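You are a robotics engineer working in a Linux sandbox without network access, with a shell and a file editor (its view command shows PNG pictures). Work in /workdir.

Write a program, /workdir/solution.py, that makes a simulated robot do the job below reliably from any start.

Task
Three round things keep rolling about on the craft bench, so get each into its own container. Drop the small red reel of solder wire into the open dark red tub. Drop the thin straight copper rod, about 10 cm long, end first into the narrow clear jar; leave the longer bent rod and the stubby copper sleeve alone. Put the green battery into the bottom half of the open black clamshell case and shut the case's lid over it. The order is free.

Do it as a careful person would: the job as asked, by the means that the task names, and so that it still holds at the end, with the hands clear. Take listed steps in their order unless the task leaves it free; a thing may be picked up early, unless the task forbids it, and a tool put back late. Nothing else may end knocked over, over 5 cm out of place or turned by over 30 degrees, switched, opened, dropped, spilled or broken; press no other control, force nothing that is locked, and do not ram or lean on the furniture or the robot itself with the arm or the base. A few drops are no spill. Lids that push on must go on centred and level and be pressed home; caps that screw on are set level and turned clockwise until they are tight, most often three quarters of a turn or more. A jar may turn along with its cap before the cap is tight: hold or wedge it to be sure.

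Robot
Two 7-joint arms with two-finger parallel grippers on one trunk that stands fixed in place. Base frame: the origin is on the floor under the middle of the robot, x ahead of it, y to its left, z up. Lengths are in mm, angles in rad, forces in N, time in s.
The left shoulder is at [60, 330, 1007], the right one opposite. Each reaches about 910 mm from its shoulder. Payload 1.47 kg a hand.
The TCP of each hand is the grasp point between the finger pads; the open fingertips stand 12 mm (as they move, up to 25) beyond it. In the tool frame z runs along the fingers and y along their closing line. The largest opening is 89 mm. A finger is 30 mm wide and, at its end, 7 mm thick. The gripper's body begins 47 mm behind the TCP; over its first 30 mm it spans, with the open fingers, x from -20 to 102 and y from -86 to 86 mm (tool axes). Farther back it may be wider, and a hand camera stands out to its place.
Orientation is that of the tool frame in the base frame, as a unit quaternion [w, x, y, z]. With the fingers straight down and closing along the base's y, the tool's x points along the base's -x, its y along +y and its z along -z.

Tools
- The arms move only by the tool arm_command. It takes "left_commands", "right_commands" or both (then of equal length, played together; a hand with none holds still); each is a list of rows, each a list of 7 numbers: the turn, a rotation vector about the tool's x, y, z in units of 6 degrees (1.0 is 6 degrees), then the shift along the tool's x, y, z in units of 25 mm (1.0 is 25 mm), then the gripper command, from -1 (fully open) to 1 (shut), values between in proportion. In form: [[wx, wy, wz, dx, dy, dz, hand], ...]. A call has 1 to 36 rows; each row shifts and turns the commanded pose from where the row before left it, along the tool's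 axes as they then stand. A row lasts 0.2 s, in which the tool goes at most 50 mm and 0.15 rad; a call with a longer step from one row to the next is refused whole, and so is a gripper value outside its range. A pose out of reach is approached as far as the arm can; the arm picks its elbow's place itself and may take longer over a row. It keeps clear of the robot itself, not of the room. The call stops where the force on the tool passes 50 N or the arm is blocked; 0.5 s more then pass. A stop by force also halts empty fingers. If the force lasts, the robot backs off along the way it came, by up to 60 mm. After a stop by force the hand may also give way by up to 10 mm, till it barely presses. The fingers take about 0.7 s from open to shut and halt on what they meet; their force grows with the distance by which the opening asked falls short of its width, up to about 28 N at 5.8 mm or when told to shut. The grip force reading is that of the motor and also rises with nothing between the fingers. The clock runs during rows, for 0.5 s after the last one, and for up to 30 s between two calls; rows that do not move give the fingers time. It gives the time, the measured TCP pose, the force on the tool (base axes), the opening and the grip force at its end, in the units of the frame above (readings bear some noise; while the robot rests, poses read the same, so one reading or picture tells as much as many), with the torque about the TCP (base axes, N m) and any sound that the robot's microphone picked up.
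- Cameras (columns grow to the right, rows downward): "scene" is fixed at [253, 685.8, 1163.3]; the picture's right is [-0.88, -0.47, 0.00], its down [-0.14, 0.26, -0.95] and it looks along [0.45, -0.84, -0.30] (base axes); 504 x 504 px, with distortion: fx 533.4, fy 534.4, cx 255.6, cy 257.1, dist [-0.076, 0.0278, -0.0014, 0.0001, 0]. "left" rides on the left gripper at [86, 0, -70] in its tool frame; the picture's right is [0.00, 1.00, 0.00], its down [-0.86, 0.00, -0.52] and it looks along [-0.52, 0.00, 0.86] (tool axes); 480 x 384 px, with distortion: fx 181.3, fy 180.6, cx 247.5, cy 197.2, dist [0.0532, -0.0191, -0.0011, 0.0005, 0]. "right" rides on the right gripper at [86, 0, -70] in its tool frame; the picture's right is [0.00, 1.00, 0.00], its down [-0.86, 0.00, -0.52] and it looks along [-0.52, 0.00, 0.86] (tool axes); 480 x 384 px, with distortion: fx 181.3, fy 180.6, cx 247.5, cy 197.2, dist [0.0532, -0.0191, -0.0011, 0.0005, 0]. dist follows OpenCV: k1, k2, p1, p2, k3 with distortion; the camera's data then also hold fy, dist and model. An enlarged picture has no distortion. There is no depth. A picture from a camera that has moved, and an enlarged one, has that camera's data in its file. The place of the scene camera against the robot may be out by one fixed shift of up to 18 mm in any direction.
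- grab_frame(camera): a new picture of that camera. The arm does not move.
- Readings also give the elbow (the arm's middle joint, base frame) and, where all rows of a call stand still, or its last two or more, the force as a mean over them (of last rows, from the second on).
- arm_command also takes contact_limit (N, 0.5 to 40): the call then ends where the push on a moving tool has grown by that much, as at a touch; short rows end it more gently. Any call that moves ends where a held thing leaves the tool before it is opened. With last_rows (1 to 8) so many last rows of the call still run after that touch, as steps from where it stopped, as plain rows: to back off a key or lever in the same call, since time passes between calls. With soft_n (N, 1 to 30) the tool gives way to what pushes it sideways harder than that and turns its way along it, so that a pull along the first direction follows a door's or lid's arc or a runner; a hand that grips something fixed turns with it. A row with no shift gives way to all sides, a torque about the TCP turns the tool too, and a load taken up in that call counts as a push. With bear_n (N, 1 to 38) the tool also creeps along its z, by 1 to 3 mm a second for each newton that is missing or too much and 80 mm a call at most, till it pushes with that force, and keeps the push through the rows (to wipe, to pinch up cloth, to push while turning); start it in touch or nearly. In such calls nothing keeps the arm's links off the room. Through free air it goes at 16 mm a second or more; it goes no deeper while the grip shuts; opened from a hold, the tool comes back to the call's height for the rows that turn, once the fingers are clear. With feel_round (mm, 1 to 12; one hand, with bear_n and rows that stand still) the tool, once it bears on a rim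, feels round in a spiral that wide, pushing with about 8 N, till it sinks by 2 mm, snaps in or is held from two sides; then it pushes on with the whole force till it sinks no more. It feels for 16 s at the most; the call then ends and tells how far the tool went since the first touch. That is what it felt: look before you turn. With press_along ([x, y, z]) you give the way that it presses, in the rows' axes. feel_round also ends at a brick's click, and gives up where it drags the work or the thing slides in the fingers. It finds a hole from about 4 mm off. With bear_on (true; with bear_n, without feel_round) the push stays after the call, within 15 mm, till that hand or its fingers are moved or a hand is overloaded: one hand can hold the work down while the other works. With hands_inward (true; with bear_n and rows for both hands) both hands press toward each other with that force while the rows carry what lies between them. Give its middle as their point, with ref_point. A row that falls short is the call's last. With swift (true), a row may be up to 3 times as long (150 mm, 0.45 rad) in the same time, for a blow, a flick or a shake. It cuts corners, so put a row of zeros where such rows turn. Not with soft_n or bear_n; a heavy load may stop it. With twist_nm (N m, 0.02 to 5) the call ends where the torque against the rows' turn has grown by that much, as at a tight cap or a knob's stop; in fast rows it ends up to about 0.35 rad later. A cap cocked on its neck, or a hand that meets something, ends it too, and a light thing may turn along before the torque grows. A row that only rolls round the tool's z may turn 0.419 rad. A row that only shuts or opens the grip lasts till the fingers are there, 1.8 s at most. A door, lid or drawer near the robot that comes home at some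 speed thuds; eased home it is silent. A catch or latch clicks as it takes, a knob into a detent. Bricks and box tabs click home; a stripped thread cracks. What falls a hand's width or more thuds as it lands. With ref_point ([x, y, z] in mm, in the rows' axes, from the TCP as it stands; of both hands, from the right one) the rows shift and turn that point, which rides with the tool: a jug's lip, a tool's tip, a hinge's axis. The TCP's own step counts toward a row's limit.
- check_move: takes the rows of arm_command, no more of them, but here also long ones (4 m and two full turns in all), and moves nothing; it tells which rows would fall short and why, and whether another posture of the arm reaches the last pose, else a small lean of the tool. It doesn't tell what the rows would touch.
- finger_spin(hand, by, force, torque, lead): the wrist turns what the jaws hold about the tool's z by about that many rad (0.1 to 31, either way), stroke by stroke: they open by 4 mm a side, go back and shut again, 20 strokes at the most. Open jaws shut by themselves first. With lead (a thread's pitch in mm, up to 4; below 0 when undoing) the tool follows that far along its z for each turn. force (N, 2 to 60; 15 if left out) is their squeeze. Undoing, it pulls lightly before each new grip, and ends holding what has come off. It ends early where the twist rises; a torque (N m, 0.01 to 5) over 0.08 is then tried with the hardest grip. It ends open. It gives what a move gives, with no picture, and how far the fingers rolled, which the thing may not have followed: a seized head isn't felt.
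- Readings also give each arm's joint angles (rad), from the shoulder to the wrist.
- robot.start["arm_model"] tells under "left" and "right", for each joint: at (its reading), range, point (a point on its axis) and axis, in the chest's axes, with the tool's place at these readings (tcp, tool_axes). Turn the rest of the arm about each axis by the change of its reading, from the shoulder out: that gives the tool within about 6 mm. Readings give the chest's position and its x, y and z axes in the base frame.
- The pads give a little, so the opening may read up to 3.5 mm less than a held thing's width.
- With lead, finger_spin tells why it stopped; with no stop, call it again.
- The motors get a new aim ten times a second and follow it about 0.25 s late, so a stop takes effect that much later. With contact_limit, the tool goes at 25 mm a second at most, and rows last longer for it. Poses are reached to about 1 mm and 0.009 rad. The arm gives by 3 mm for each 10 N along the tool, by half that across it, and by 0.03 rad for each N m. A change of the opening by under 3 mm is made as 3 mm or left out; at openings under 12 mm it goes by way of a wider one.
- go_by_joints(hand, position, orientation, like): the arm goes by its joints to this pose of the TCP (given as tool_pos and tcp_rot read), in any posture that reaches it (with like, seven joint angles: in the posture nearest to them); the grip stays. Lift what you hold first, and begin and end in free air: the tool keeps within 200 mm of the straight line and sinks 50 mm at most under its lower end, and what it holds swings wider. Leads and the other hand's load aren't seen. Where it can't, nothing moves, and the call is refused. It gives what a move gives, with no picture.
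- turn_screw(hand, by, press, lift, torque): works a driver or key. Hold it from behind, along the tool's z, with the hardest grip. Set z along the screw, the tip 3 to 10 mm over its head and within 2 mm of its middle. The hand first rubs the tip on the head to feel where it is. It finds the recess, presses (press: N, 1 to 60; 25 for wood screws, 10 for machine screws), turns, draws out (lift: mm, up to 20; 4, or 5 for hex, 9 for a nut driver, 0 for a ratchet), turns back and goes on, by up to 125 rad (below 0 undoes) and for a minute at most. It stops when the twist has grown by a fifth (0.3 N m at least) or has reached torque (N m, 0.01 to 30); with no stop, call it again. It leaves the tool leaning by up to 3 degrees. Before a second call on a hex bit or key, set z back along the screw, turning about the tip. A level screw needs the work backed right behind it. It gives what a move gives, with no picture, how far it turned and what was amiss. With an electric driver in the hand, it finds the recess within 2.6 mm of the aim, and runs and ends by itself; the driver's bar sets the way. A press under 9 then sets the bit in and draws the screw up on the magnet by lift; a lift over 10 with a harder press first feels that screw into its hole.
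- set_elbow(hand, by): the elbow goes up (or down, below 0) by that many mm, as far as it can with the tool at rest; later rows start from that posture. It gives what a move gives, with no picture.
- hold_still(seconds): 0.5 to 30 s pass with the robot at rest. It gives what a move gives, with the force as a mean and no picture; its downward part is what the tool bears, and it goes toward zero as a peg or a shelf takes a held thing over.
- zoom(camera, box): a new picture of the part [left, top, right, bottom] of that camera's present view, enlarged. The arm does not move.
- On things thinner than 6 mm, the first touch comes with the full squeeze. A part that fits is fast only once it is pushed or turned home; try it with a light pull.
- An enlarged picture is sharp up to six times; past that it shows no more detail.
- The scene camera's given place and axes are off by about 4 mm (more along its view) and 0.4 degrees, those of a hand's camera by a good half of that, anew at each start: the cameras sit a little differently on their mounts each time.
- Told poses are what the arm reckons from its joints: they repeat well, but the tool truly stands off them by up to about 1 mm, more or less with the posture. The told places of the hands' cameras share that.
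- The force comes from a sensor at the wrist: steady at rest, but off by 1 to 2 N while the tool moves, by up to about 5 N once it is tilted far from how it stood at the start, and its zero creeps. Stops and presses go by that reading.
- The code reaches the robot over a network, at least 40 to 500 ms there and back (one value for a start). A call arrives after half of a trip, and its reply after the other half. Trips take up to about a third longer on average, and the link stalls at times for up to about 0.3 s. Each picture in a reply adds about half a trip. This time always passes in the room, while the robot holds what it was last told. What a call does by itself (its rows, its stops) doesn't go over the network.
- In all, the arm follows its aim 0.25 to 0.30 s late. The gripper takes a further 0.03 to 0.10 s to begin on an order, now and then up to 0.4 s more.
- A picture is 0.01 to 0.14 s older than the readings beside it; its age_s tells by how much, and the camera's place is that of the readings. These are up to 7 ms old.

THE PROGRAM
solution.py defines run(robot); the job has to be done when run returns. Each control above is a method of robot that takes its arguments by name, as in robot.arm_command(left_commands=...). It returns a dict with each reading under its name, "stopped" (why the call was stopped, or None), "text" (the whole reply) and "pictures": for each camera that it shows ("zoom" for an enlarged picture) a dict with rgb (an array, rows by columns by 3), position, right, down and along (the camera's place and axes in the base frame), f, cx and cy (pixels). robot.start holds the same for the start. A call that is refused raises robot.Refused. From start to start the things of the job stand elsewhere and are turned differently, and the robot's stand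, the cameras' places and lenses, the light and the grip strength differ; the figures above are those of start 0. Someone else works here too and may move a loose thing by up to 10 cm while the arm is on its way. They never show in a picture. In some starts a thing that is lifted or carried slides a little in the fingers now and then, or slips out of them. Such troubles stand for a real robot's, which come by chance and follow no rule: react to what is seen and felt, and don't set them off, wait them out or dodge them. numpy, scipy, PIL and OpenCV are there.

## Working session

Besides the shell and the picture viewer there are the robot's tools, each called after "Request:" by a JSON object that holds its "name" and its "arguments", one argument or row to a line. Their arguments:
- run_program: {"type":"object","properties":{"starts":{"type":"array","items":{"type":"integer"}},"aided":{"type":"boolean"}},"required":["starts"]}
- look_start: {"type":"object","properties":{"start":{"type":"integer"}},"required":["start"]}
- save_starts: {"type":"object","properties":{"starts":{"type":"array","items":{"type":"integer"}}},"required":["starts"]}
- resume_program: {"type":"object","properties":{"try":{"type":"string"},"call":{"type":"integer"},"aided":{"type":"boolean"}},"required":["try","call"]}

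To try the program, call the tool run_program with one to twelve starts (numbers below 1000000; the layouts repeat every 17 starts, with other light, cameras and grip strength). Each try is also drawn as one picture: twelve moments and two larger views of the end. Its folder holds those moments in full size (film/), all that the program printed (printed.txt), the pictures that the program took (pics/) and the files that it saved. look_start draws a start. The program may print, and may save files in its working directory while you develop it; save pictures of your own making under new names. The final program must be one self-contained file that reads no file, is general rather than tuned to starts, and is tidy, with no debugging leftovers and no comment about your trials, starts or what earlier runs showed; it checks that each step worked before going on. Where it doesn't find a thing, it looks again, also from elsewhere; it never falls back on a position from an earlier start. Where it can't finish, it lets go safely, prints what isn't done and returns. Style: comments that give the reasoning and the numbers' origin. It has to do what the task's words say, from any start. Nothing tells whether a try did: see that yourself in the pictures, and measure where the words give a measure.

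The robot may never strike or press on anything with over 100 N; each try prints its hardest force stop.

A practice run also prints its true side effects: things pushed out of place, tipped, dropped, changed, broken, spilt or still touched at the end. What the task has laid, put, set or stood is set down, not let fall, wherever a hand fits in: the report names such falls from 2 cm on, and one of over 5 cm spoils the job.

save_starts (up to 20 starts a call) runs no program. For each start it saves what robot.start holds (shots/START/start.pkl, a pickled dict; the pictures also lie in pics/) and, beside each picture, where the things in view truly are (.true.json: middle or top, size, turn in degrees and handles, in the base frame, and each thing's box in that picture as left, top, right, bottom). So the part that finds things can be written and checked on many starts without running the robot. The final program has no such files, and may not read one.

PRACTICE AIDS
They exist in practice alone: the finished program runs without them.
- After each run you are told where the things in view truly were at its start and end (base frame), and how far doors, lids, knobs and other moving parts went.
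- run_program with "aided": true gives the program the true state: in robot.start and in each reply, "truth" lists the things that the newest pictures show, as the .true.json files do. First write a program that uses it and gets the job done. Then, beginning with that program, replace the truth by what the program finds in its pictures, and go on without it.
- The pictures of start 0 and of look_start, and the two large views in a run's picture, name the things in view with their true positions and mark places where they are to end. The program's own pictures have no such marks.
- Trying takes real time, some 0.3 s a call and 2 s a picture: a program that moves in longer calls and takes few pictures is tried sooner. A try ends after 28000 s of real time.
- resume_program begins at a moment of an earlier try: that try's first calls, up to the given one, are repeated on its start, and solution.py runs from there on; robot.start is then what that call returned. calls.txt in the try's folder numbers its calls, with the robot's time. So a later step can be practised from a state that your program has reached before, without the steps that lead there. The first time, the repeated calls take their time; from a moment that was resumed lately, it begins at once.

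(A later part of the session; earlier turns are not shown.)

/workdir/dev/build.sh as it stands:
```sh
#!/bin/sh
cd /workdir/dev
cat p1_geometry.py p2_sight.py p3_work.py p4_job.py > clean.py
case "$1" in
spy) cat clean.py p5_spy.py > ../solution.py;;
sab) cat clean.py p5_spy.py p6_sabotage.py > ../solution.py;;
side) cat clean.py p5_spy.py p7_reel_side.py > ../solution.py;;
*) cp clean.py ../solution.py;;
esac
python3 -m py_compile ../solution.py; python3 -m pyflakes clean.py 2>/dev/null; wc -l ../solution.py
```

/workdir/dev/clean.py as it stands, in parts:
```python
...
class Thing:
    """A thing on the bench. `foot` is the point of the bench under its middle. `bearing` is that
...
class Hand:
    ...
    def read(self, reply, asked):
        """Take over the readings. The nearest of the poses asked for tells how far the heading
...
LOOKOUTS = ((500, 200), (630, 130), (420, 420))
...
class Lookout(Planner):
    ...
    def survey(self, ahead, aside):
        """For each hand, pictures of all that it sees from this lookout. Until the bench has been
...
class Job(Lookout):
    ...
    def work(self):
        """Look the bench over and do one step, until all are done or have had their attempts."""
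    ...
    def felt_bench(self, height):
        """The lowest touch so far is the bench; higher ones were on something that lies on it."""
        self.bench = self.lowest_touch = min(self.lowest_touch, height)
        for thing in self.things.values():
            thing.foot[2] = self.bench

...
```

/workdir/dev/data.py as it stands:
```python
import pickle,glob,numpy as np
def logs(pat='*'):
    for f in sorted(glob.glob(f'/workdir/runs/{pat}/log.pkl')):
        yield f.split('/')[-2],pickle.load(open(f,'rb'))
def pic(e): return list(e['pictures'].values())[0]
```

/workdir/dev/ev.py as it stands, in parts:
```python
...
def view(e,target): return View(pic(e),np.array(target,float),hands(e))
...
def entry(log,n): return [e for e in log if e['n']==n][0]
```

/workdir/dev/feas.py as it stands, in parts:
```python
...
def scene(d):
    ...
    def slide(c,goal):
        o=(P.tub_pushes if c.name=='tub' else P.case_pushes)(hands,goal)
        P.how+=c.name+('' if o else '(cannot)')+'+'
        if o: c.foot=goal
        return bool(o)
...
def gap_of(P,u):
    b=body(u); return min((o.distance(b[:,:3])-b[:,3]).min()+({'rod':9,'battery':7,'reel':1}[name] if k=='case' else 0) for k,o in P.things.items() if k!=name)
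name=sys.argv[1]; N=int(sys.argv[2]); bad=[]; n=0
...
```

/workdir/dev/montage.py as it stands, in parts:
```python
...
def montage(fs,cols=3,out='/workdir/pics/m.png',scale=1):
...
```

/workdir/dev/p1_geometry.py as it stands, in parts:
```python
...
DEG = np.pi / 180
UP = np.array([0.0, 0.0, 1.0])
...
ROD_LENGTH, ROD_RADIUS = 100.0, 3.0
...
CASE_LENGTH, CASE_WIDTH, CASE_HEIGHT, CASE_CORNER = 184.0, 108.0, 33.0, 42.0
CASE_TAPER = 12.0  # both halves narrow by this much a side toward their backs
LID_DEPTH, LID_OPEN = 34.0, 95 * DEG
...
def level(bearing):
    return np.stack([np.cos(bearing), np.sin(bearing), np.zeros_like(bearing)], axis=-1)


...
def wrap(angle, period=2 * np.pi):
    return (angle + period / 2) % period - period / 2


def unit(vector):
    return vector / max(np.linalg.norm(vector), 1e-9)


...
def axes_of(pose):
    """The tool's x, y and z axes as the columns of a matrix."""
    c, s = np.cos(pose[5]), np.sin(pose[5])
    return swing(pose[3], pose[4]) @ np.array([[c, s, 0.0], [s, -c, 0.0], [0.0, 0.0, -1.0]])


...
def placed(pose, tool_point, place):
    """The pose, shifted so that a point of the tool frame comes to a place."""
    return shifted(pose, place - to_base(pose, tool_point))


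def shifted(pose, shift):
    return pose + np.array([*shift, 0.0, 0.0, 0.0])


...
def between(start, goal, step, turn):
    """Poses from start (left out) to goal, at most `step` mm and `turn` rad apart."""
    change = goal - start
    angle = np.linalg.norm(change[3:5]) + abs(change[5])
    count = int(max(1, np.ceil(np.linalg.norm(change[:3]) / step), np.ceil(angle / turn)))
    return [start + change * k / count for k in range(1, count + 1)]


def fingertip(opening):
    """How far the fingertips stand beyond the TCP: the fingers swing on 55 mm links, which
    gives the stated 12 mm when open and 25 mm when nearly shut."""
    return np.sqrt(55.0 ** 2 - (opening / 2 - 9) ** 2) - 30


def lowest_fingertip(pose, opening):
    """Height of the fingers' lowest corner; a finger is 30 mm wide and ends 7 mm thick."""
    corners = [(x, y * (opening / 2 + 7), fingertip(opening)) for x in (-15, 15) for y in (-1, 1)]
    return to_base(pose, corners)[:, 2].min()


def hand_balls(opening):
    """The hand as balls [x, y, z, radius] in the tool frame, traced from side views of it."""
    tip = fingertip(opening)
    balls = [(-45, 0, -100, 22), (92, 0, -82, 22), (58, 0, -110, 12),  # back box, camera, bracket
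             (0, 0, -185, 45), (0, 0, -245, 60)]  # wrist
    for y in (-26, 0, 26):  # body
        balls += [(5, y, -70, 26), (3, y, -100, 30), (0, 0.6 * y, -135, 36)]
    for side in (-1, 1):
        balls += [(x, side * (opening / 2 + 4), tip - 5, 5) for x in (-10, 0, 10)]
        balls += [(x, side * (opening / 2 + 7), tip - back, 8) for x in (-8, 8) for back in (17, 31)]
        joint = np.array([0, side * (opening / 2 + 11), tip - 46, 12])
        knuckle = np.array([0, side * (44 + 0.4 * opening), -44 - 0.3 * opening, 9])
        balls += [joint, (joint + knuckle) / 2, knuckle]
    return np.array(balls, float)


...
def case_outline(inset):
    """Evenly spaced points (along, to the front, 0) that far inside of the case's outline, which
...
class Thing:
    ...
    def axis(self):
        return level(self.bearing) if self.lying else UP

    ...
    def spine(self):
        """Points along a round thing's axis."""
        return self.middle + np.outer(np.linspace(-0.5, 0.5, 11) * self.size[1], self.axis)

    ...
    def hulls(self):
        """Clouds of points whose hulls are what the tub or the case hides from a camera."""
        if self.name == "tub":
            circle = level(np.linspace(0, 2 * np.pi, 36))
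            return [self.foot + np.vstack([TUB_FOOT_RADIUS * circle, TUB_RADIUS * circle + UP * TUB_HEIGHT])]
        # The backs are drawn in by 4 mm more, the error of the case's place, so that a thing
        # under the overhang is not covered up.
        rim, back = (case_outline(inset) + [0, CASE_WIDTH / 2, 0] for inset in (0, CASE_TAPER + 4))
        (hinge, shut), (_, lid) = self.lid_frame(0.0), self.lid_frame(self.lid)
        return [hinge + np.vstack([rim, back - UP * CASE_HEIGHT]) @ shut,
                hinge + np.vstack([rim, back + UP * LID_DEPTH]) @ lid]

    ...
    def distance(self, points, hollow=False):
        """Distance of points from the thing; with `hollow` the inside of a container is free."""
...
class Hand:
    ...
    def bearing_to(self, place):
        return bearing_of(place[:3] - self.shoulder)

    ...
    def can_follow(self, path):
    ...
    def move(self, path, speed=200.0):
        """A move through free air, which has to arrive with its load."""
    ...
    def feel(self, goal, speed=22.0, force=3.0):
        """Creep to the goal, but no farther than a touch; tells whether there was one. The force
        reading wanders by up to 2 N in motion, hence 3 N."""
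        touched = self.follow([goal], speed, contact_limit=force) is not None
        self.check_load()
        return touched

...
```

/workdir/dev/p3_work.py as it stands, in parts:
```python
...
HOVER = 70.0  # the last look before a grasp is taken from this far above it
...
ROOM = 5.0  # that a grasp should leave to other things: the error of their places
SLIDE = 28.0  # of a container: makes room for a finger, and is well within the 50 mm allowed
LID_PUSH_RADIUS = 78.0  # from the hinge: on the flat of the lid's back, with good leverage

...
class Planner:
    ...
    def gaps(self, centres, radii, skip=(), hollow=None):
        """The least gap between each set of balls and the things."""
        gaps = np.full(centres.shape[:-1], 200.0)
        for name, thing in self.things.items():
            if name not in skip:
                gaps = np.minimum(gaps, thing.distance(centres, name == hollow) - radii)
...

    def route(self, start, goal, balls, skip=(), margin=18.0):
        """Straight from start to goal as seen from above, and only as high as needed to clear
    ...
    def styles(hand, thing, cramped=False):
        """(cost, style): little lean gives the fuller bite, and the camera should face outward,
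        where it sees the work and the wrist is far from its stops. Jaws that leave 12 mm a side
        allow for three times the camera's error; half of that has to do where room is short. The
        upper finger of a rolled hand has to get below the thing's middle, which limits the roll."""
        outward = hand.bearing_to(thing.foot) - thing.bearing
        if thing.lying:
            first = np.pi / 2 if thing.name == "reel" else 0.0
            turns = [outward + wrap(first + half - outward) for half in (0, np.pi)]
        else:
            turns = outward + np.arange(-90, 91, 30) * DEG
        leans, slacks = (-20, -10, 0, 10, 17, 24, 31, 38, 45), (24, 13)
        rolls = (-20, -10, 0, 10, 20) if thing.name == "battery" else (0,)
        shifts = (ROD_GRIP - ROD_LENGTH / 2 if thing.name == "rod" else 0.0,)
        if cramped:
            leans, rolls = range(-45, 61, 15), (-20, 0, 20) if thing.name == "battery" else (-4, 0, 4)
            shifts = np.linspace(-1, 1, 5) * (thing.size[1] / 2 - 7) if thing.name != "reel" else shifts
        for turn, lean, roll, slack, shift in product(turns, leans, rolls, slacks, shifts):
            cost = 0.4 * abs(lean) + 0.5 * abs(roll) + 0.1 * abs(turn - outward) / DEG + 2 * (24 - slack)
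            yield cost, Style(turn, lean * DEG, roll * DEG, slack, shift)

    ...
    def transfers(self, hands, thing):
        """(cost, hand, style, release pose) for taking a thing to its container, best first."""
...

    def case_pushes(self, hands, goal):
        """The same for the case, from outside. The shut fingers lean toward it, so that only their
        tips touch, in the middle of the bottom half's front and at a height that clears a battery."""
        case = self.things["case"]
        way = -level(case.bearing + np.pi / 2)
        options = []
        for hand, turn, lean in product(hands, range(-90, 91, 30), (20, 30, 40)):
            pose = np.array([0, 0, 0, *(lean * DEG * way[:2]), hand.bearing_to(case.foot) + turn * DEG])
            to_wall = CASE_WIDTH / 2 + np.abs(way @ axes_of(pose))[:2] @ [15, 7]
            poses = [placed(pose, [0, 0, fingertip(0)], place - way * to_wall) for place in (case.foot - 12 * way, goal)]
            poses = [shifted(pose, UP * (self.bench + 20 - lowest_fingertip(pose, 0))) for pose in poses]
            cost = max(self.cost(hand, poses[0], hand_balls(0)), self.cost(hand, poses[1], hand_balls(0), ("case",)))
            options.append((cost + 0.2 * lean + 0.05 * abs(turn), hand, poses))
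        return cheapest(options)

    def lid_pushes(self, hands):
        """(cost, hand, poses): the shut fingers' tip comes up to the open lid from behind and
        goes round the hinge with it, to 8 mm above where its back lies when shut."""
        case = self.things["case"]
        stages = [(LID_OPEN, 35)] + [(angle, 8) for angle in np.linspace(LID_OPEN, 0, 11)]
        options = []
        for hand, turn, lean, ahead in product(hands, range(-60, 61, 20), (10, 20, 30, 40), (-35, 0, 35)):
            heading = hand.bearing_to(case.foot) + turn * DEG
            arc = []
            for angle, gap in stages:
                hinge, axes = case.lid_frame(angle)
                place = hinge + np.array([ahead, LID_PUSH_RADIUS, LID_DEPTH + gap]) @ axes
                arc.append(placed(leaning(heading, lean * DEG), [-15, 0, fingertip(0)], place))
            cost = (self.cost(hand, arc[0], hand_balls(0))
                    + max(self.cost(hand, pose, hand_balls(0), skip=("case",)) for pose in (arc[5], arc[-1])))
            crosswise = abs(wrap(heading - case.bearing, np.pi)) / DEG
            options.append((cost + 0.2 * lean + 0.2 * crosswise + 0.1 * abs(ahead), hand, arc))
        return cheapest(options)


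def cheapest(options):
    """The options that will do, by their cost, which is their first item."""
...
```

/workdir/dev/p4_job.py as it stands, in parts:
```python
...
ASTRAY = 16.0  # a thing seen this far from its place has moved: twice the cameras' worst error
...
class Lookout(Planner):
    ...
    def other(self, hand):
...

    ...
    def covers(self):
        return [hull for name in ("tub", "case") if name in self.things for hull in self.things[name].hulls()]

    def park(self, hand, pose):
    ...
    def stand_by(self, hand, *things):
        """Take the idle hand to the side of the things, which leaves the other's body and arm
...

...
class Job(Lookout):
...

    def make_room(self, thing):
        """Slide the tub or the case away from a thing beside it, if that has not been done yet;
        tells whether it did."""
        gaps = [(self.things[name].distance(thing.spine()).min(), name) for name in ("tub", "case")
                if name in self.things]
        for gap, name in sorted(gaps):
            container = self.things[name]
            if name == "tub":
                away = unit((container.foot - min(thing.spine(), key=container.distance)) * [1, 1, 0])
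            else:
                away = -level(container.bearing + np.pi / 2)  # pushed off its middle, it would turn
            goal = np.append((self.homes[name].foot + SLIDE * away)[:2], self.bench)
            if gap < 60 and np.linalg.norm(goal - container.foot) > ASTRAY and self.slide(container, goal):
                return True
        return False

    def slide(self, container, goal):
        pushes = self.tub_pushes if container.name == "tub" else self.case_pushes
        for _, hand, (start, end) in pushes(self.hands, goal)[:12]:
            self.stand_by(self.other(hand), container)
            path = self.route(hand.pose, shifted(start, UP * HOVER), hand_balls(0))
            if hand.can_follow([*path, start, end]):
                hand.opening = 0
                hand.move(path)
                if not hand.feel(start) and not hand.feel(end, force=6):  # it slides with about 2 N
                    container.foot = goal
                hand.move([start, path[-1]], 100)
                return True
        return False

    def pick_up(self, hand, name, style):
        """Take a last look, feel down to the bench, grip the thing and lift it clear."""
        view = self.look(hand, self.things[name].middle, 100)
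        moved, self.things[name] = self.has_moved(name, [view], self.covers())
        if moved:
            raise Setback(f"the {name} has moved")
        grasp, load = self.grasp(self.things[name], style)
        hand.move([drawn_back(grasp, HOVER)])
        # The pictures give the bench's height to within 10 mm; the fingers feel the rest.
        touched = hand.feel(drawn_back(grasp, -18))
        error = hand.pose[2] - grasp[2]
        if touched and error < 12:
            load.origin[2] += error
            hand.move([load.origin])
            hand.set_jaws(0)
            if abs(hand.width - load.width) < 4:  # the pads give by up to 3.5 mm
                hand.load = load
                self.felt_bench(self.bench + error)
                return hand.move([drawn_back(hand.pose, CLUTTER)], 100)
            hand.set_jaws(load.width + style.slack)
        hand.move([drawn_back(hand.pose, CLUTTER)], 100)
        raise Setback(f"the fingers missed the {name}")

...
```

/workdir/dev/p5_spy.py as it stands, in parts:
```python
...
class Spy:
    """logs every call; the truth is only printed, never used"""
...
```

```bash
cd /workdir; python3 - <<'EOF'
exec(open('/workdir/dev/ev.py').read())
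L=pickle.load(open('/workdir/runs/021_start3008/log.pkl','rb'))
for k,t in L[-1]['truth'].items(): print(k,{a:b for a,b in t.items() if a not in('name','box','handles')})
ims=[]
for n in (176,177,178,179,189,199):
    e=entry(L,n); v=view(e,[780,10,725]); im=(255*(v.rgb/255)**0.6).astype(np.uint8); ims.append(im)
montage(ims,3)
EOF
sed -n '/^15[0-9] /,/^176/p' runs/021_start3008/notes.txt | grep -v ' loc ' | head -30
```

```text
solder wire reel {'centre': [792.0, 246.0, 743.0], 'size': [54.0, 53.0, 28.0], 'yaw': -161.0, 'tilt': 0, 'foot_top_z': [729.0, 757.0]}
dark red tub {'centre': [791.0, 248.0, 767.0], 'size': [132.0, 129.0, 85.0], 'yaw': 178.0, 'tilt': 0, 'foot_top_z': [725.0, 810.0]}
rechargeable battery {'centre': [759.0, -49.0, 734.0], 'size': [50.0, 14.0, 14.0], 'yaw': 154.0, 'tilt': 23, 'foot_top_z': [725.0, 743.0]}
shell case {'top': [796.0, -36.0, 727.0], 'size': [160.0, 84.0], 'yaw': -162.0}
short copper rod {'centre': [774.0, 10.0, 726.0], 'size': [100.0, 6.0, 6.0], 'yaw': -162.0, 'tilt': 0, 'foot_top_z': [723.0, 729.0]}
clear parts jar {'centre': [850.0, 120.0, 771.0], 'size': [50.0, 50.0, 92.0], 'yaw': 180.0, 'tilt': 0, 'foot_top_z': [725.0, 817.0]}
clamshell case lid {'centre': [796.0, -36.0, 779.0], 'moves': 'turns', 'axis': [0.95, 0.3, 0.0], 'pivot': [812.0, -88.0, 756.0], 'now': -0.0, 'shut_open': [0.0, 95.0]}
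copper sleeve {'centre': [680.0, -190.0, 729.0], 'size': [32.0, 12.0, 12.0], 'yaw': 180.0, 'tilt': 0, 'foot_top_z': [723.0, 735.0]}
pliers {'centre': [748.0, -303.0, 731.0], 'size': [173.0, 40.0, 16.0], 'yaw': -175.0, 'tilt': 1, 'foot_top_z': [721.0, 740.0]}
cross screwdriver {'centre': [720.0, -400.0, 738.0], 'size': [204.0, 34.0, 31.0], 'yaw': -176.0, 'tilt': 0, 'foot_top_z': [723.0, 754.0]}
black clamshell case {'centre': [796.0, -36.0, 739.0], 'size': [184.0, 108.0, 33.0], 'yaw': -162.0, 'tilt': 0, 'foot_top_z': [723.0, 756.0]}
round soldering plate {'centre': [950.0, 215.0, 728.0], 'size': [188.0, 183.0, 6.0], 'yaw': 180.0, 'tilt': 0, 'foot_top_z': [725.0, 731.0]}
white polishing bar {'centre': [952.0, 247.0, 747.0], 'size': [95.0, 55.0, 22.0], 'yaw': -152.0, 'tilt': 0, 'foot_top_z': [736.0, 758.0]}
grey bench mat {'centre': [852.0, 353.0, 724.0], 'size': [497.0, 646.0, 2.0], 'yaw': 180.0, 'tilt': 0, 'foot_top_z': [723.0, 725.0]}
yellow sandpaper packet {'centre': [955.0, 245.0, 733.0], 'size': [115.0, 125.0, 5.0], 'yaw': -172.0, 'tilt': 0, 'foot_top_z': [731.0, 736.0]}
bent copper rod {'centre': [889.0, 393.0, 727.0], 'size': [157.0, 19.0, 5.0], 'yaw': 176.0, 'tilt': 0, 'foot_top_z': [724.0, 730.0]}
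steel scriber {'centre': [1024.0, 374.0, 769.0], 'size': [10.0, 9.0, 132.0], 'yaw': 161.0, 'tilt': 54, 'foot_top_z': [725.0, 812.0]}
black pin vice {'centre': [1034.0, 373.0, 768.0], 'size': [10.0, 9.0, 132.0], 'yaw': -177.0, 'tilt': 54, 'foot_top_z': [725.0, 812.0]}
red tool pouch {'centre': [1038.0, 435.0, 762.0], 'size': [71.0, 235.0, 74.0], 'yaw': 172.0, 'tilt': 0, 'foot_top_z': [725.0, 799.0]}
25 mm steel nail {'centre': [839.0, 517.0, 728.0], 'size': [26.0, 5.0, 5.0], 'yaw': -120.0, 'tilt': 0, 'foot_top_z': [725.0, 730.0]}
bag of brass rods {'centre': [1105.0, 345.0, 857.0], 'size': [52.0, 124.0, 44.0], 'yaw': 180.0, 'tilt': 0, 'foot_top_z': [835.0, 879.0]}
ball of cotton wadding {'centre': [968.0, -300.0, 768.0], 'size': [76.0, 140.0, 82.0], 'yaw': 180.0, 'tilt': 0, 'foot_top_z': [727.0, 809.0]}
white parts basket {'centre': [975.0, -300.0, 763.0], 'size': [140.0, 240.0, 80.0], 'yaw': 180.0, 'tilt': 0, 'foot_top_z': [723.0, 803.0]}
152  injar 0.07
162  injar 0.09
167  feel shut_lid right False dz 0.4 tip 831.5 w 0.0 [28. 11. 22.]
170  feel shut_lid right True dz 6.6 tip 789.5 w 0.0 [28. 11. 22.]
183  injar 0.03
193  injar 0.08
203  injar 0.09
```

View /workdir/pics/m.png

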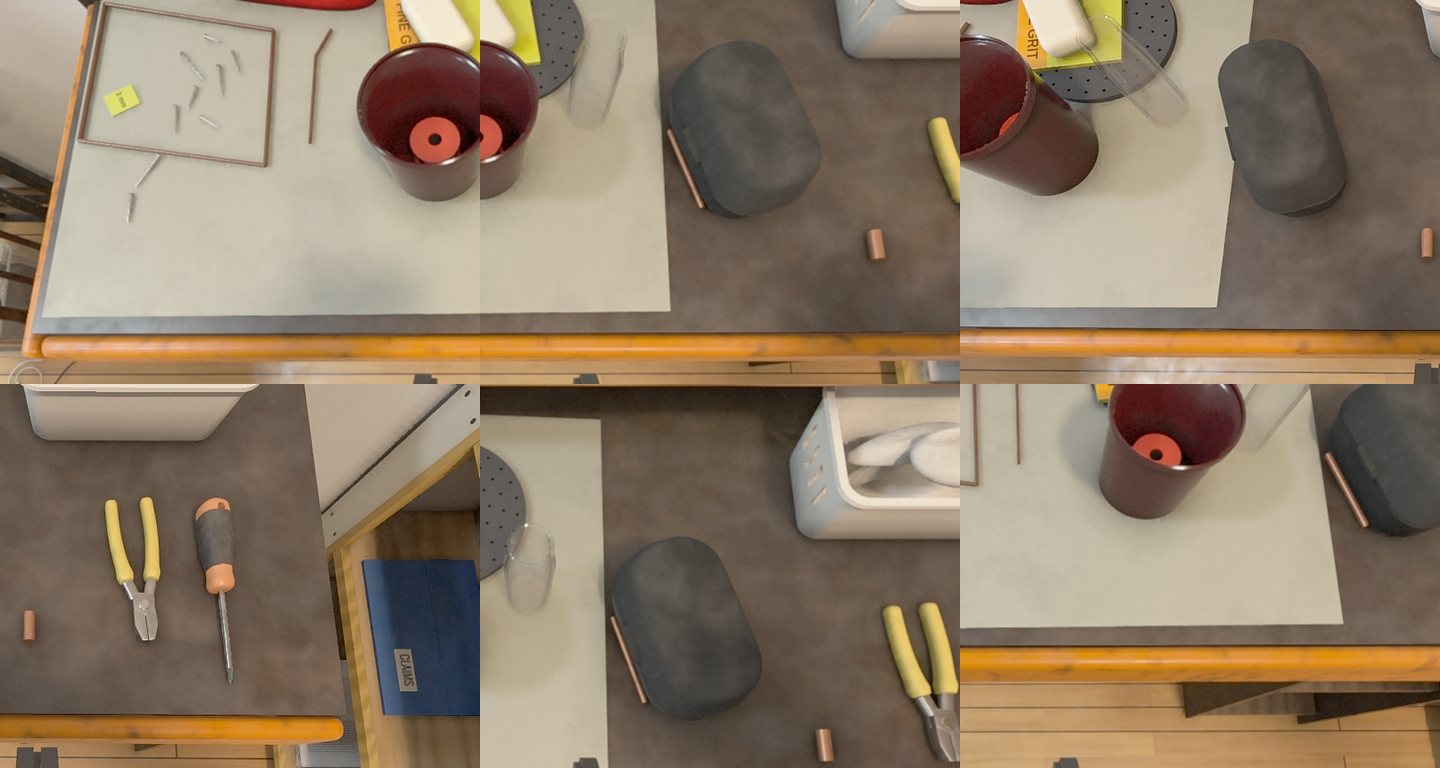

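```bash
cd /workdir/dev; python3 - <<'EOF'
def sub(path, old, new):
    s=open(path).read(); assert s.count(old)==1,(path,old,s.count(old)); open(path,'w').write(s.replace(old,new))
sub('p1_geometry.py','CASE_TAPER = 12.0  #','CASE_TAPER = 8.0  #')
sub('p1_geometry.py','''        # The backs are drawn in by 4 mm more, the error of the case's place, so that a thing
        # under the overhang is not covered up.
        rim, back = (case_outline(inset) + [0, CASE_WIDTH / 2, 0] for inset in (0, CASE_TAPER + 4))
''','''        # The backs are drawn in by 8 mm more, the worst error of the case's place, so that a thing
        # under the overhang is not covered up.
        rim, back = (case_outline(inset) + [0, CASE_WIDTH / 2, 0] for inset in (0, CASE_TAPER + 8))
''')
sub('p3_work.py','''SLIDE = 28.0  # of a container: makes room for a finger, and is well within the 50 mm allowed
''','''# How far a container may be slid to make room: for a finger beside the tub, for a finger's links
# beside the shut case. Both are within the 50 mm that count as in place.
SLIDE = {"tub": 28.0, "case": 42.0}
''')
sub('p3_work.py','''else (-4, 0, 4)''','''else (-6, 0, 6)''')
s=open('p3_work.py').read()
a=s.index('    def case_pushes('); b=s.index('    def lid_pushes(')
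s=s[:a]+'''    def case_pushes(self, hands, goal):
        """The same for the case, from outside. The shut fingers lean toward it, so that only their
        tips touch, in the middle of the bottom half's front and at a height that clears a battery."""
        case = self.things["case"]
        way = -level(case.bearing + np.pi / 2)
        options = []
        for hand, turn, toward, outward in product(hands, range(-90, 91, 30), (15, 25, 35), (0, 20, 40)):
            heading = hand.bearing_to(case.foot)
            lean = (toward * way + outward * level(heading)) * DEG
            pose = np.array([0, 0, 0, *lean[:2], heading + turn * DEG])
            to_wall = CASE_WIDTH / 2 + np.abs(way @ axes_of(pose))[:2] @ [15, 7]
            start, end = (placed(pose, [0, 0, fingertip(0)], foot - way * to_wall)
                          for foot in (case.foot - 12 * way, goal))
            start, end = (shifted(pose, UP * (self.bench + 18 - lowest_fingertip(pose, 0))) for pose in (start, end))
            cost = max(self.cost(hand, start, hand_balls(0)), self.cost(hand, end, hand_balls(0), ("case",)))
            options.append((cost + 0.2 * (toward + outward) + 0.05 * abs(turn), hand, (start, end)))
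        return cheapest(options)

'''+s[b:]
open('p3_work.py','w').write(s)
sub('p4_job.py','''self.homes[name].foot + SLIDE * away''','''self.homes[name].foot + SLIDE[name] * away''')
sub('p4_job.py','''for name in ("tub", "case")
                if name in self.things]''','''for name in SLIDE if name in self.things]''')
sub('feas.py',"{'rod':9,'battery':7,'reel':1}","{'rod':7,'battery':6,'reel':1}")
EOF
./build.sh; export OMP_NUM_THREADS=1 OPENBLAS_NUM_THREADS=1; time (python3 feas.py rod 30 0 at > /tmp/f1 & python3 feas.py battery 25 0 at > /tmp/f2 & wait); cat /tmp/f[1-2]
```

```text
1360 ../solution.py
[  0. 100.] [754.4 -79.4] 18 gap 1 case+brush (85, 'right', 0, 15, -6, -43, 'room', -6)
[0. 0.] [735.3 -86.5] 18 gap 0 case+brush (86, 'right', 0, 15, -6, 21, 'room', -6)
[  0. -50.] [725.2 -89.3] 18 gap 1 case+brush (83, 'right', 0, 15, -6, -43, 'room', -5)
[ 50. 100.] [791.6 -66.4] 20 gap 1 case+brush (118, 'right', 0, 30, -6, -43, 'room', -8)
[  0. 100.] [717.6 -91.3] 19 gap 1 case+brush (85, 'right', 0, 15, -6, -43, 'room', -6)
[ 50. 100.] [726.5 -88.3] 17 gap 0 case+brush (81, 'left', 0, 15, -6, -43, 'room', -4)
[50.  0.] [754.4 -74.2] 25 gap 1 case+brush (75, 'right', 0, 30, -6, 43, 'room', -1)
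[50.  0.] [759.9 -77.7] 19 gap 0 case+brush (85, 'right', 0, 15, -6, -43, 'room', -6)
[0. 0.] [772.5 -73.1] 19 gap 1 case+brush (83, 'right', 0, 15, -6, -21, 'room', -5)
[0. 0.] [733.6 -81.7] 24 gap 1 case+brush (58, 'right', 0, 15, -6, 21, 'room', -1)
[  0. -50.] [793.9 -69.2] 9 gap 1 case+brush (59, 'right', 0, 15, -6, -43, 'room', -1)
rod Counter({'case+brush': 11, 'case+direct': 7, 'case+rescue': 5, 'rescue': 4, 'direct': 3}) of 30
battery Counter({'case+direct': 25}) of 25
real	4m9.396s
user	6m25.746s
sys	0m0.243s
```

```bash
cd /workdir/dev; python3 - <<'EOF'
import pickle
s=pickle.load(open('/workdir/shots/0/start.pkl','rb'))
print(s['arm_model']['left']['point'][0],s['arm_model']['right']['point'][0],s['chest position'])
EOF
grep -n "feel pick_up" ../runs/021_start3008/notes.txt
cat > p8_resume.py <<'EOF'


def run(robot):
    global SPY
    SPY=Spy(robot)
    st=dict(robot.hold_still(seconds=0.5)); st['pictures']={h:robot.grab_frame(camera=h)['pictures'][h] for h in('left','right')}
    st['arm_model']=robot.start.get('arm_model') or {'left':{'point':[[60,330,0]]},'right':{'point':[[60,-330,0]]}}
    SPY.start=st
    J=Job(SPY)
    try:
        J.survey(*LOOKOUTS[0]); J.felt_bench(726.)
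        J.things.update(case=Thing('case',np.array([794.,-37,726]),18*DEG,lid=0.),rod=Thing('rod',np.array([730.,115,726]),0.,True))
        J.homes={k:replace(t,foot=t.foot.copy()) for k,t in J.things.items()}
        J.done={'reel','battery','lid'}; J.lid_pushed=True
        J.work()
    finally:
        pickle.dump(SPY.log,open('log.pkl','wb')); open('notes.txt','w').write('\n'.join(NOTES)+'\n')
EOF
sed -i 's#^side)#res) cat clean.py p5_spy.py p8_resume.py > ../solution.py;;\nside)#' build.sh; ./build.sh res
```

```text
[60.0, 330.0, 0.0] [60.0, -330.0, 0.0] [0.0, -0.0, 1007.3]
50:17  feel pick_up left True dz 17.3 tip 726.4 w 78.0 [  9.  -4. -25.]
91:50  feel pick_up left True dz 17.9 tip 726.4 w 37.7 [31.  0.  0.]
189:126  feel pick_up left True dz 17.9 tip 726.3 w 30.0 [17. -0.  0.]
1441 ../solution.py
```

Request:
{"name": "resume_program", "arguments": {
  "try": "021_start3008",
  "call": 134,
  "aided": true
}}

```text
start 3008: the program ran to its end; ended at 537 s after 118 calls; force stops 0; side effects: none; picture: runs/022_start3008/film.png
truly, at the start (base frame, mm): solder wire reel middle [659.0, 55.0, 739.0], turned 180.0 degrees; dark red tub middle [790.0, 250.0, 767.0], turned 180.0 degrees; rechargeable battery middle [660.0, 190.0, 732.0], turned 180.0 degrees; shell case top [796.0, -36.0, 727.0], turned -162.0 degrees; short copper rod middle [730.0, 115.0, 728.0], turned 180.0 degrees; clear parts jar middle [850.0, 120.0, 771.0], turned 180.0 degrees; clamshell case lid middle [821.0, -114.0, 809.0], turned to 95.0 degrees (shut 0.0, open 95.0)
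truly, at the end (base frame, mm): solder wire reel middle [792.0, 246.0, 743.0], turned -161.0 degrees; dark red tub middle [791.0, 248.0, 767.0], turned 178.0 degrees; short copper rod middle [782.0, -5.0, 726.0], turned -159.0 degrees; clear parts jar middle [850.0, 120.0, 771.0], turned 180.0 degrees; clamshell case lid middle [805.0, -81.0, 779.0], turned to -0.0 degrees (shut 0.0, open 95.0); copper sleeve middle [680.0, -190.0, 729.0], turned 180.0 degrees; pliers middle [748.0, -303.0, 731.0], turned -175.0 degrees; cross screwdriver middle [720.0, -400.0, 738.0], turned -176.0 degrees; black clamshell case middle [806.0, -81.0, 739.0], turned -167.0 degrees
truly, parts that move: clamshell case lid turns from 0 (shut) to 95 (open) degrees: 95 at the start, -0 to 95 on the way, -0 at the end
   STOPPED 61 stopped in row 3 (left hand): the held thing left the tool; the commanded pose is now the measured one
Starting over: the fingers missed the rod
Starting over: neither hand can get at the rod
Starting over: neither hand can get at the rod
Starting over: neither hand can get at the rod
Starting over: neither hand can get at the rod
Starting over: neither hand can get at the rod
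Not done: the rod is not in the jar.
```

```bash
cd /workdir; grep -v ' loc ' runs/022_start3008/notes.txt | head -40; grep ' rod' runs/022_start3008/notes.txt | head -40; sed -n 170,200p runs/022_start3008/calls.txt; ls runs/022_start3008/pics | tail -80 | tr '\n' ' '
```

```text
14  injar 0.01
14  approach rod 0 None
14  approach rod 0 None
19  feel slide left False dz 0.6 tip 744.6 w 0.0 [ 22. -23. -26.]
20    MOVED rechargeable battery [759.0, -49.0, 734.0] -> [764.0, -75.0, 734.0] 149.0 24
20    MOVED black clamshell case [796.0, -36.0, 739.0] -> [802.0, -65.0, 739.0] -166.0 0
20  feel slide left True dz -0.5 tip 743.5 w 0.0 [ 23. -23. -27.]
33  injar 0.01
33  approach rod 0 None
33  approach rod 0 None
38  feel slide left False dz 0.2 tip 744.2 w 0.0 [ 23. -23. -27.]
39    MOVED rechargeable battery [764.0, -75.0, 734.0] -> [766.0, -90.0, 734.0] 148.0 25
39    MOVED black clamshell case [802.0, -65.0, 739.0] -> [805.0, -81.0, 739.0] -167.0 0
39  feel slide left False dz -0.4 tip 743.6 w 0.0 [ 23. -23. -27.]
52  injar 0.0
52  approach rod 0 None
52  approach rod 0 None
56  approach rod 150 ('left', [0, 15, -6], 24, -43)
59  feel pick_up left True dz 17.6 tip 725.6 w 30.0 [16. -1. 19.]
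61    MOVED short copper rod [774.0, 10.0, 726.0] -> [778.0, 5.0, 726.0] -161.0 73
62    MOVED short copper rod [778.0, 5.0, 726.0] -> [782.0, -5.0, 726.0] -159.0 75
63 SETBACK the fingers missed the rod
75  injar 0.01
75  approach rod 0 None
75  approach rod 0 None
75  approach rod 0 None
75 SETBACK neither hand can get at the rod
83  injar 0.01
83  approach rod 0 None
83  approach rod 0 None
83  approach rod 0 None
83 SETBACK neither hand can get at the rod
91  injar 0.01
91  approach rod 0 None
91  approach rod 0 None
91  approach rod 0 None
91 SETBACK neither hand can get at the rod
99  injar 0.01
99  approach rod 0 None
99  approach rod 0 None
14  loc sightings rod lying 2 560 0.82 next 0.68 [-4 -1] 18
14  loc sightings rod lying 2 560 0.66 next 0.00 [-198  121] 85
14  loc <genexpr> rod lying 2 12 0.82 next 0.00 [-4 -1] 18
14  loc <genexpr> rod lying 2 12 0.17 next 0.16 [ 3 13] 21
14  loc <genexpr> rod lying 2 12 0.58 next 0.53 [-209  108] 88
14  loc <genexpr> rod lying 2 12 0.66 next 0.61 [-198  114] 85
14  approach rod 0 None
14  approach rod 0 None
33  loc sightings rod lying 2 560 0.80 next 0.69 [-2 -1] 18
33  loc sightings rod lying 2 560 0.61 next 0.61 [-200  115] -85
33  loc <genexpr> rod lying 2 12 0.80 next 0.51 [-2 -1] 18
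33  loc <genexpr> rod lying 2 12 0.16 next 0.16 [-1 11] 21
33  loc <genexpr> rod lying 2 12 0.58 next 0.32 [-209  108] -92
33  loc <genexpr> rod lying 2 12 0.61 next 0.45 [-200  115] -85
33  loc sightings rod lying 2 130 0.80 next 0.52 [-1  0] 18
33  loc sightings rod lying 2 130 0.16 next 0.16 [ 0 11] 21
33  loc <genexpr> rod lying 2 12 0.80 next 0.00 [-1  0] 18
33  loc <genexpr> rod lying 2 12 0.16 next 0.16 [-1 10] 22
33  loc <genexpr> rod lying 2 12 0.80 next 0.00 [-2  0] 18
33  loc <genexpr> rod lying 2 12 0.16 next 0.16 [11 16] 18
33  approach rod 0 None
33  approach rod 0 None
52  loc sightings rod lying 2 560 0.82 next 0.69 [-2  0] 18
52  loc sightings rod lying 2 560 0.91 next 0.63 [ 7 -2] 18
52  loc <genexpr> rod lying 2 12 0.82 next 0.00 [-2  0] 18
52  loc <genexpr> rod lying 2 12 0.90 next 0.54 [ 7 -2] 18
52  loc <genexpr> rod lying 2 12 0.82 next 0.53 [-2  0] 18
52  loc <genexpr> rod lying 2 12 0.91 next 0.00 [ 7 -2] 18
52  approach rod 0 None
52  approach rod 0 None
56  approach rod 150 ('left', [0, 15, -6], 24, -43)
57  loc has_moved rod lying 1 9 0.75 next 0.46 [-1 -3] 18
57  loc has_moved rod lying 1 130 0.75 next 0.53 [-1 -3] 18
61    MOVED short copper rod [774.0, 10.0, 726.0] -> [778.0, 5.0, 726.0] -161.0 73
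62    MOVED short copper rod [778.0, 5.0, 726.0] -> [782.0, -5.0, 726.0] -159.0 75
63 SETBACK the fingers missed the rod
75  loc sightings rod lying 2 560 0.67 next 0.66 [125 450] 4
75  loc sightings rod lying 2 560 0.86 next 0.65 [ 7 -1] 21
75  loc <genexpr> rod lying 2 12 0.67 next 0.00 [125 450] 4
75  loc <genexpr> rod lying 2 12 0.16 next 0.16 [109 439] -13
170 343.6 s zoom
171 359.8 s check_move
172 363.2 s arm_command
173 363.3 s check_move
174 366.7 s arm_command
175 370.6 s arm_command
176 373.9 s arm_command
177 375.9 s arm_command
178 376.0 s check_move
179 379.4 s arm_command
180 379.5 s check_move
181 383.0 s arm_command
182 383.1 s zoom
183 383.2 s zoom
184 383.4 s zoom
185 383.5 s zoom
186 385.8 s zoom
187 386.1 s zoom
188 386.4 s zoom
189 386.6 s zoom
190 401.0 s check_move
191 404.4 s arm_command
192 404.6 s check_move
193 408.5 s arm_command
194 408.6 s zoom
195 409.8 s arm_command
196 414.1 s arm_command
197 415.7 s arm_command
198 417.9 s arm_command
199 419.6 s arm_command
200 420.9 s arm_command
249_zoom.json 249_zoom.png 251_zoom.json 251_zoom.png 252_zoom.json 252_zoom.png 253_zoom.json 253_zoom.png 254_zoom.json 254_zoom.png 255_zoom.json 255_zoom.png 256_zoom.json 256_zoom.png 257_zoom.json 257_zoom.png 258_zoom.json 258_zoom.png 259_zoom.json 259_zoom.png 260_zoom.json 260_zoom.png 261_zoom.json 261_zoom.png 262_zoom.json 262_zoom.png 264_zoom.json 264_zoom.png 265_zoom.json 265_zoom.png 266_zoom.json 266_zoom.png 267_zoom.json 267_zoom.png 268_zoom.json 268_zoom.png 269_zoom.json 269_zoom.png 270_zoom.json 270_zoom.png 271_zoom.json 271_zoom.png 272_zoom.json 272_zoom.png 273_zoom.json 273_zoom.png 274_zoom.json 274_zoom.png 275_zoom.json 275_zoom.png 277_zoom.json 277_zoom.png 278_zoom.json 278_zoom.png 279_zoom.json 279_zoom.png 280_zoom.json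 280_zoom.png 281_zoom.json 281_zoom.png 282_zoom.json 282_zoom.png 283_zoom.json 283_zoom.png 284_zoom.json 284_zoom.png 285_zoom.json 285_zoom.png 286_zoom.json 286_zoom.png 287_zoom.json 287_zoom.png 288_zoom.json 288_zoom.png 289_zoom.json 289_zoom.png 290_zoom.json 290_zoom.png 291_zoom.json 291_zoom.png 
```

View /workdir/runs/022_start3008/film.png

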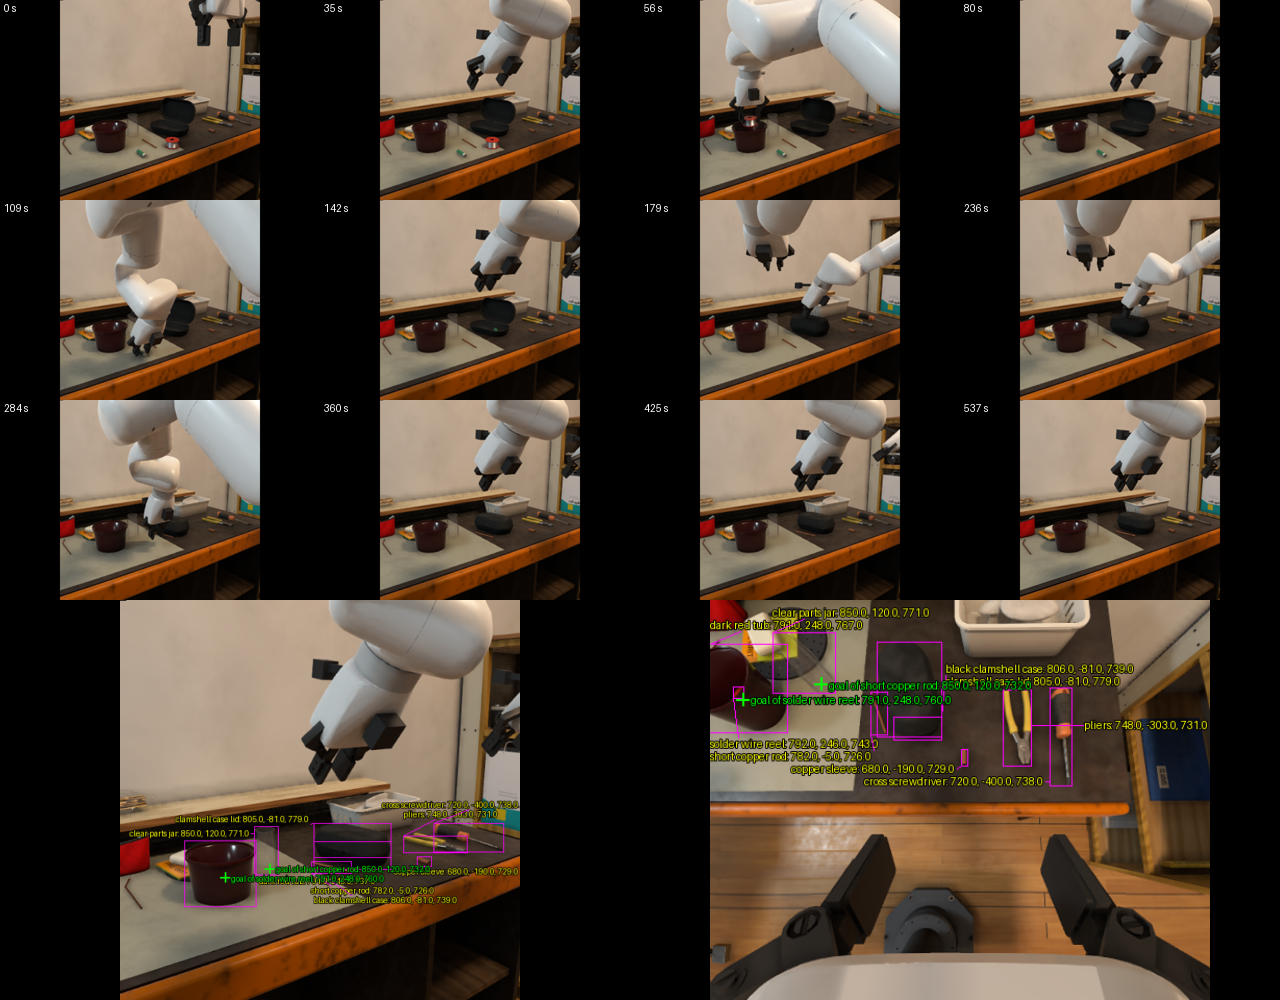

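```bash
cd /workdir/dev; python3 - <<'EOF'
def sub(path, old, new):
    s=open(path).read(); assert s.count(old)==1,(path,old,s.count(old)); open(path,'w').write(s.replace(old,new))
sub('p3_work.py','''# How far a container may be slid to make room: for a finger beside the tub, for a finger's links
# beside the shut case. Both are within the 50 mm that count as in place.
SLIDE = {"tub": 28.0, "case": 42.0}
''','''SLIDE = 28.0  # of a container: makes room for a finger, and is well within the 50 mm allowed
''')
sub('p3_work.py','''else (-6, 0, 6)''','''else (-4, 0, 4)''')
sub('p3_work.py','''            start, end = (placed(pose, [0, 0, fingertip(0)], foot - way * to_wall)
                          for foot in (case.foot - 12 * way, goal))
            start, end = (shifted(pose, UP * (self.bench + 18 - lowest_fingertip(pose, 0))) for pose in (start, end))
''','''            start, end = (tip_at(pose, foot - way * to_wall + UP * 18) for foot in (case.foot - 12 * way, goal))
''')
sub('p3_work.py','''    def lid_pushes(self, hands):''','''    def rod_pushes(self, hands, goal):
        """The same for the rod: the shut fingertips press on it crosswise, and draw it along its
        own length, which is the one way that it does not roll."""
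        rod = self.things["rod"]
        options = []
        for hand, side, lean, ahead in product(hands, (-90, 90), range(-45, 46, 15), (-35, 0, 35)):
            outward = hand.bearing_to(rod.foot)
            heading = outward + wrap(rod.bearing + side * DEG - outward)
            pose = np.array([0, 0, 0, *(lean * DEG * rod.axis[:2]), heading])
            poses = [tip_at(pose, foot + ahead * rod.axis) for foot in (rod.foot, goal)]
            cost = max(self.cost(hand, pose, hand_balls(0), ("rod",), room=-ROOM) for pose in between(*poses, 30, 1) + poses)
            options.append((cost + 0.3 * abs(lean) + 0.1 * abs(ahead), hand, poses))
        return cheapest(options)

    def lid_pushes(self, hands):''')
sub('p1_geometry.py','''def hand_balls(opening):''','''def tip_at(pose, place):
    """The pose, shifted so that the shut fingers end over a place and reach down to its height."""
    pose = placed(pose, [0, 0, fingertip(0)], place)
    return shifted(pose, UP * (place[2] - lowest_fingertip(pose, 0)))


def hand_balls(opening):''')
s=open('p4_job.py').read()
a=s.index('    def make_room(self, thing):'); b=s.index('    def pick_up(')
s=s[:a]+'''    def make_room(self, thing):
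        """Slide a thing that cannot be gripped out into the open, or else the tub or the case away
        from it; tells whether anything was slid."""
        if thing.name == "rod":
            # No nearer to the bench's edge than the things stood at first.
            nearest = min(home.foot[0] for home in self.homes.values())
            for shift in (-40, 40, -70, 70, -100, 100):
                place = replace(thing, foot=thing.foot + shift * thing.axis)
                if (place.foot[0] > nearest and self.gaps(place.spine(), ROD_RADIUS, ("rod",)) > ROOM
                        and self.transfers(self.hands, place) and self.slide(thing, place.foot)):
                    return True
        for gap, name in sorted((other.distance(thing.spine()).min(), name) for name, other in self.things.items()
                                if name in ("tub", "case")):
            container = self.things[name]
            if name == "tub":
                away = unit((container.foot - min(thing.spine(), key=container.distance)) * [1, 1, 0])
            else:
                away = -level(container.bearing + np.pi / 2)  # pushed off its middle, it would turn
            goal = np.append((self.homes[name].foot + SLIDE * away)[:2], self.bench)
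            if gap < 60 and np.linalg.norm(goal - container.foot) > ASTRAY and self.slide(container, goal):
                return True
        return False

    def slide(self, thing, goal):
        pushes = {"tub": self.tub_pushes, "case": self.case_pushes, "rod": self.rod_pushes}[thing.name]
        for _, hand, (start, end) in pushes(self.hands, goal)[:12]:
            self.stand_by(self.other(hand), thing)
            path = self.route(hand.pose, shifted(start, UP * HOVER), hand_balls(0))
            if hand.can_follow([*path, start, end]):
                hand.opening = 0
                hand.move(path)
                hand.feel(start)
                if hand.pose[2] < start[2] + 10:  # any higher, and the fingers stand on a rim
                    hand.feel(shifted(hand.pose, (end - start)[:3]), force=10)  # they all slide with less
                    thing.foot = goal + (hand.pose - end)[:3] * [1, 1, 0]
                hand.move([shifted(hand.pose, UP * 8), path[-1]], 100)
                return True
        return False

'''+s[b:]
open('p4_job.py','w').write(s)
sub('feas.py',"o=(P.tub_pushes if c.name=='tub' else P.case_pushes)(hands,goal)","o=getattr(P,c.name+'_pushes')(hands,goal)")
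sub('p8_resume.py',"J.done={","J.homes['reel']=Thing('reel',np.array([659.,55,726])); J.done={")
EOF
./build.sh res; export OMP_NUM_THREADS=1 OPENBLAS_NUM_THREADS=1; (python3 feas.py rod 30 0 at > /tmp/f1 2>&1 &)
```

```text
1467 ../solution.py
```

Request:
{"name": "resume_program", "arguments": {
  "try": "021_start3008",
  "call": 134,
  "aided": true
}}

```text
start 3008: the program ran to its end; ended at 487 s after 105 calls; force stops 0; side effects: none; picture: runs/023_start3008/film.png
truly, at the start (base frame, mm): solder wire reel middle [659.0, 55.0, 739.0], turned 180.0 degrees; dark red tub middle [790.0, 250.0, 767.0], turned 180.0 degrees; rechargeable battery middle [660.0, 190.0, 732.0], turned 180.0 degrees; shell case top [796.0, -36.0, 727.0], turned -162.0 degrees; short copper rod middle [730.0, 115.0, 728.0], turned 180.0 degrees; clear parts jar middle [850.0, 120.0, 771.0], turned 180.0 degrees; clamshell case lid middle [821.0, -114.0, 809.0], turned to 95.0 degrees (shut 0.0, open 95.0)
truly, at the end (base frame, mm): solder wire reel middle [792.0, 246.0, 743.0], turned -161.0 degrees; dark red tub middle [791.0, 248.0, 767.0], turned 178.0 degrees; short copper rod middle [846.0, 118.0, 779.0], turned -142.0 degrees; clear parts jar middle [850.0, 120.0, 771.0], turned 180.0 degrees; clamshell case lid middle [806.0, -60.0, 779.0], turned to -0.0 degrees (shut 0.0, open 95.0); copper sleeve middle [680.0, -190.0, 729.0], turned 180.0 degrees; pliers middle [748.0, -303.0, 731.0], turned -175.0 degrees; cross screwdriver middle [720.0, -400.0, 738.0], turned -176.0 degrees; black clamshell case middle [806.0, -60.0, 739.0], turned -163.0 degrees
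truly, parts that move: clamshell case lid turns from 0 (shut) to 95 (open) degrees: 95 at the start, -0 to 95 on the way, -0 at the end
```

```bash
cd /workdir; grep -v ' loc ' runs/023_start3008/notes.txt | head -50; cat /tmp/f1
```

```text
14  injar 0.02
14  approach rod 0 None
14  approach rod 0 None
19  feel slide left False dz 2.2 tip 746.2 w 0.0 [ 23. -23. -27.]
20    MOVED black clamshell case [796.0, -36.0, 739.0] -> [806.0, -60.0, 739.0] -163.0 0
20  feel slide left False dz 3.3 tip 749.5 w 0.0 [ 23. -23. -26.]
33  injar 0.02
33  approach rod 0 None
33  approach rod 0 None
38  feel slide right False dz 1.2 tip 727.1 w 0.0 [ 14.   5. 107.]
39  feel slide right False dz -0.4 tip 726.7 w 0.0 [ 14.   4. 107.]
52  injar 0.02
52  approach rod 0 None
52  approach rod 0 None
57  feel slide right False dz 1.4 tip 727.3 w 0.0 [ 14.   5. 108.]
58    MOVED short copper rod [774.0, 10.0, 726.0] -> [708.0, -10.0, 726.0] -162.0 3
58  feel slide right False dz 0.2 tip 727.5 w 0.0 [ 15.   5. 107.]
71  injar 0.02
75  approach rod 16 ('left', [0, 45, 0], 24, -37)
78  feel pick_up left True dz 16.7 tip 724.7 w 30.0 [43. 14. 18.]
84  held 0.91 tip change [3. 0. 3.] angle 46 err [-1.  1. -2.] (110.0, 91)
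85  feel insert_rod left False dz 0.3 tip 882.8 w 6.0 [ 39. -23. 150.]
86  feel insert_rod left False dz -0.0 tip 861.2 w 6.0 [ 39. -22. 150.]
87  held 0.89 tip change [2. 0. 2.] angle 46 err [-1. -0. -4.] (94.0, 91)
88  feel insert_rod left False dz -0.2 tip 818.5 w 6.0 [ 39. -23. 150.]
89    MOVED short copper rod [846.0, 118.0, 800.0] -> [846.0, 118.0, 779.0] -153.0 90
102  injar 0.69
[ 50. 100.] [791.6 -66.4] 20 gap 1 case+NONE []
[0. 0.] [772.5 -73.1] 19 gap 1 case+NONE []
rod Counter({'case+rod+direct': 15, 'rod+direct': 4, 'rescue': 4, 'direct': 3, 'case+rescue': 2, 'case+NONE': 2}) of 30
```

```bash
cd /workdir/dev; python3 - <<'EOF'
def sub(path, old, new):
    s=open(path).read(); assert s.count(old)==1,(path,old,s.count(old)); open(path,'w').write(s.replace(old,new))
sub('p3_work.py','''        own length, which is the one way that it does not roll."""''','''        own length, which is the one way that it does not roll. They aim 5 mm too low, to be sure
        of the touch."""''')
sub('p3_work.py','''            poses = [tip_at(pose, foot + ahead * rod.axis) for foot in (rod.foot, goal)]
            cost = max(self.cost(hand, pose, hand_balls(0), ("rod",), room=-ROOM) for pose in between(*poses, 30, 1) + poses)
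''','''            poses = [tip_at(pose, foot + ahead * rod.axis - 5 * UP) for foot in (rod.foot, goal)]
            cost = max(self.cost(hand, shifted(pose, UP * (5 + 2 * ROD_RADIUS)), hand_balls(0), ("rod",))
                       for pose in np.linspace(*poses, 5))
''')
sub('p4_job.py','for shift in (-40, 40, -70, 70, -100, 100):','for shift in sorted(range(-140, 141, 40), key=abs):')
sub('p4_job.py','start[2] + 10:  # any higher','start[2] + 16:  # any higher')
EOF
./build.sh res; export OMP_NUM_THREADS=1 OPENBLAS_NUM_THREADS=1; (python3 feas.py rod 30 0 at > /tmp/f1 2>&1 &); (python3 feas.py rod 150 1 > /tmp/f2 2>&1 &)
```

```text
1469 ../solution.py
```

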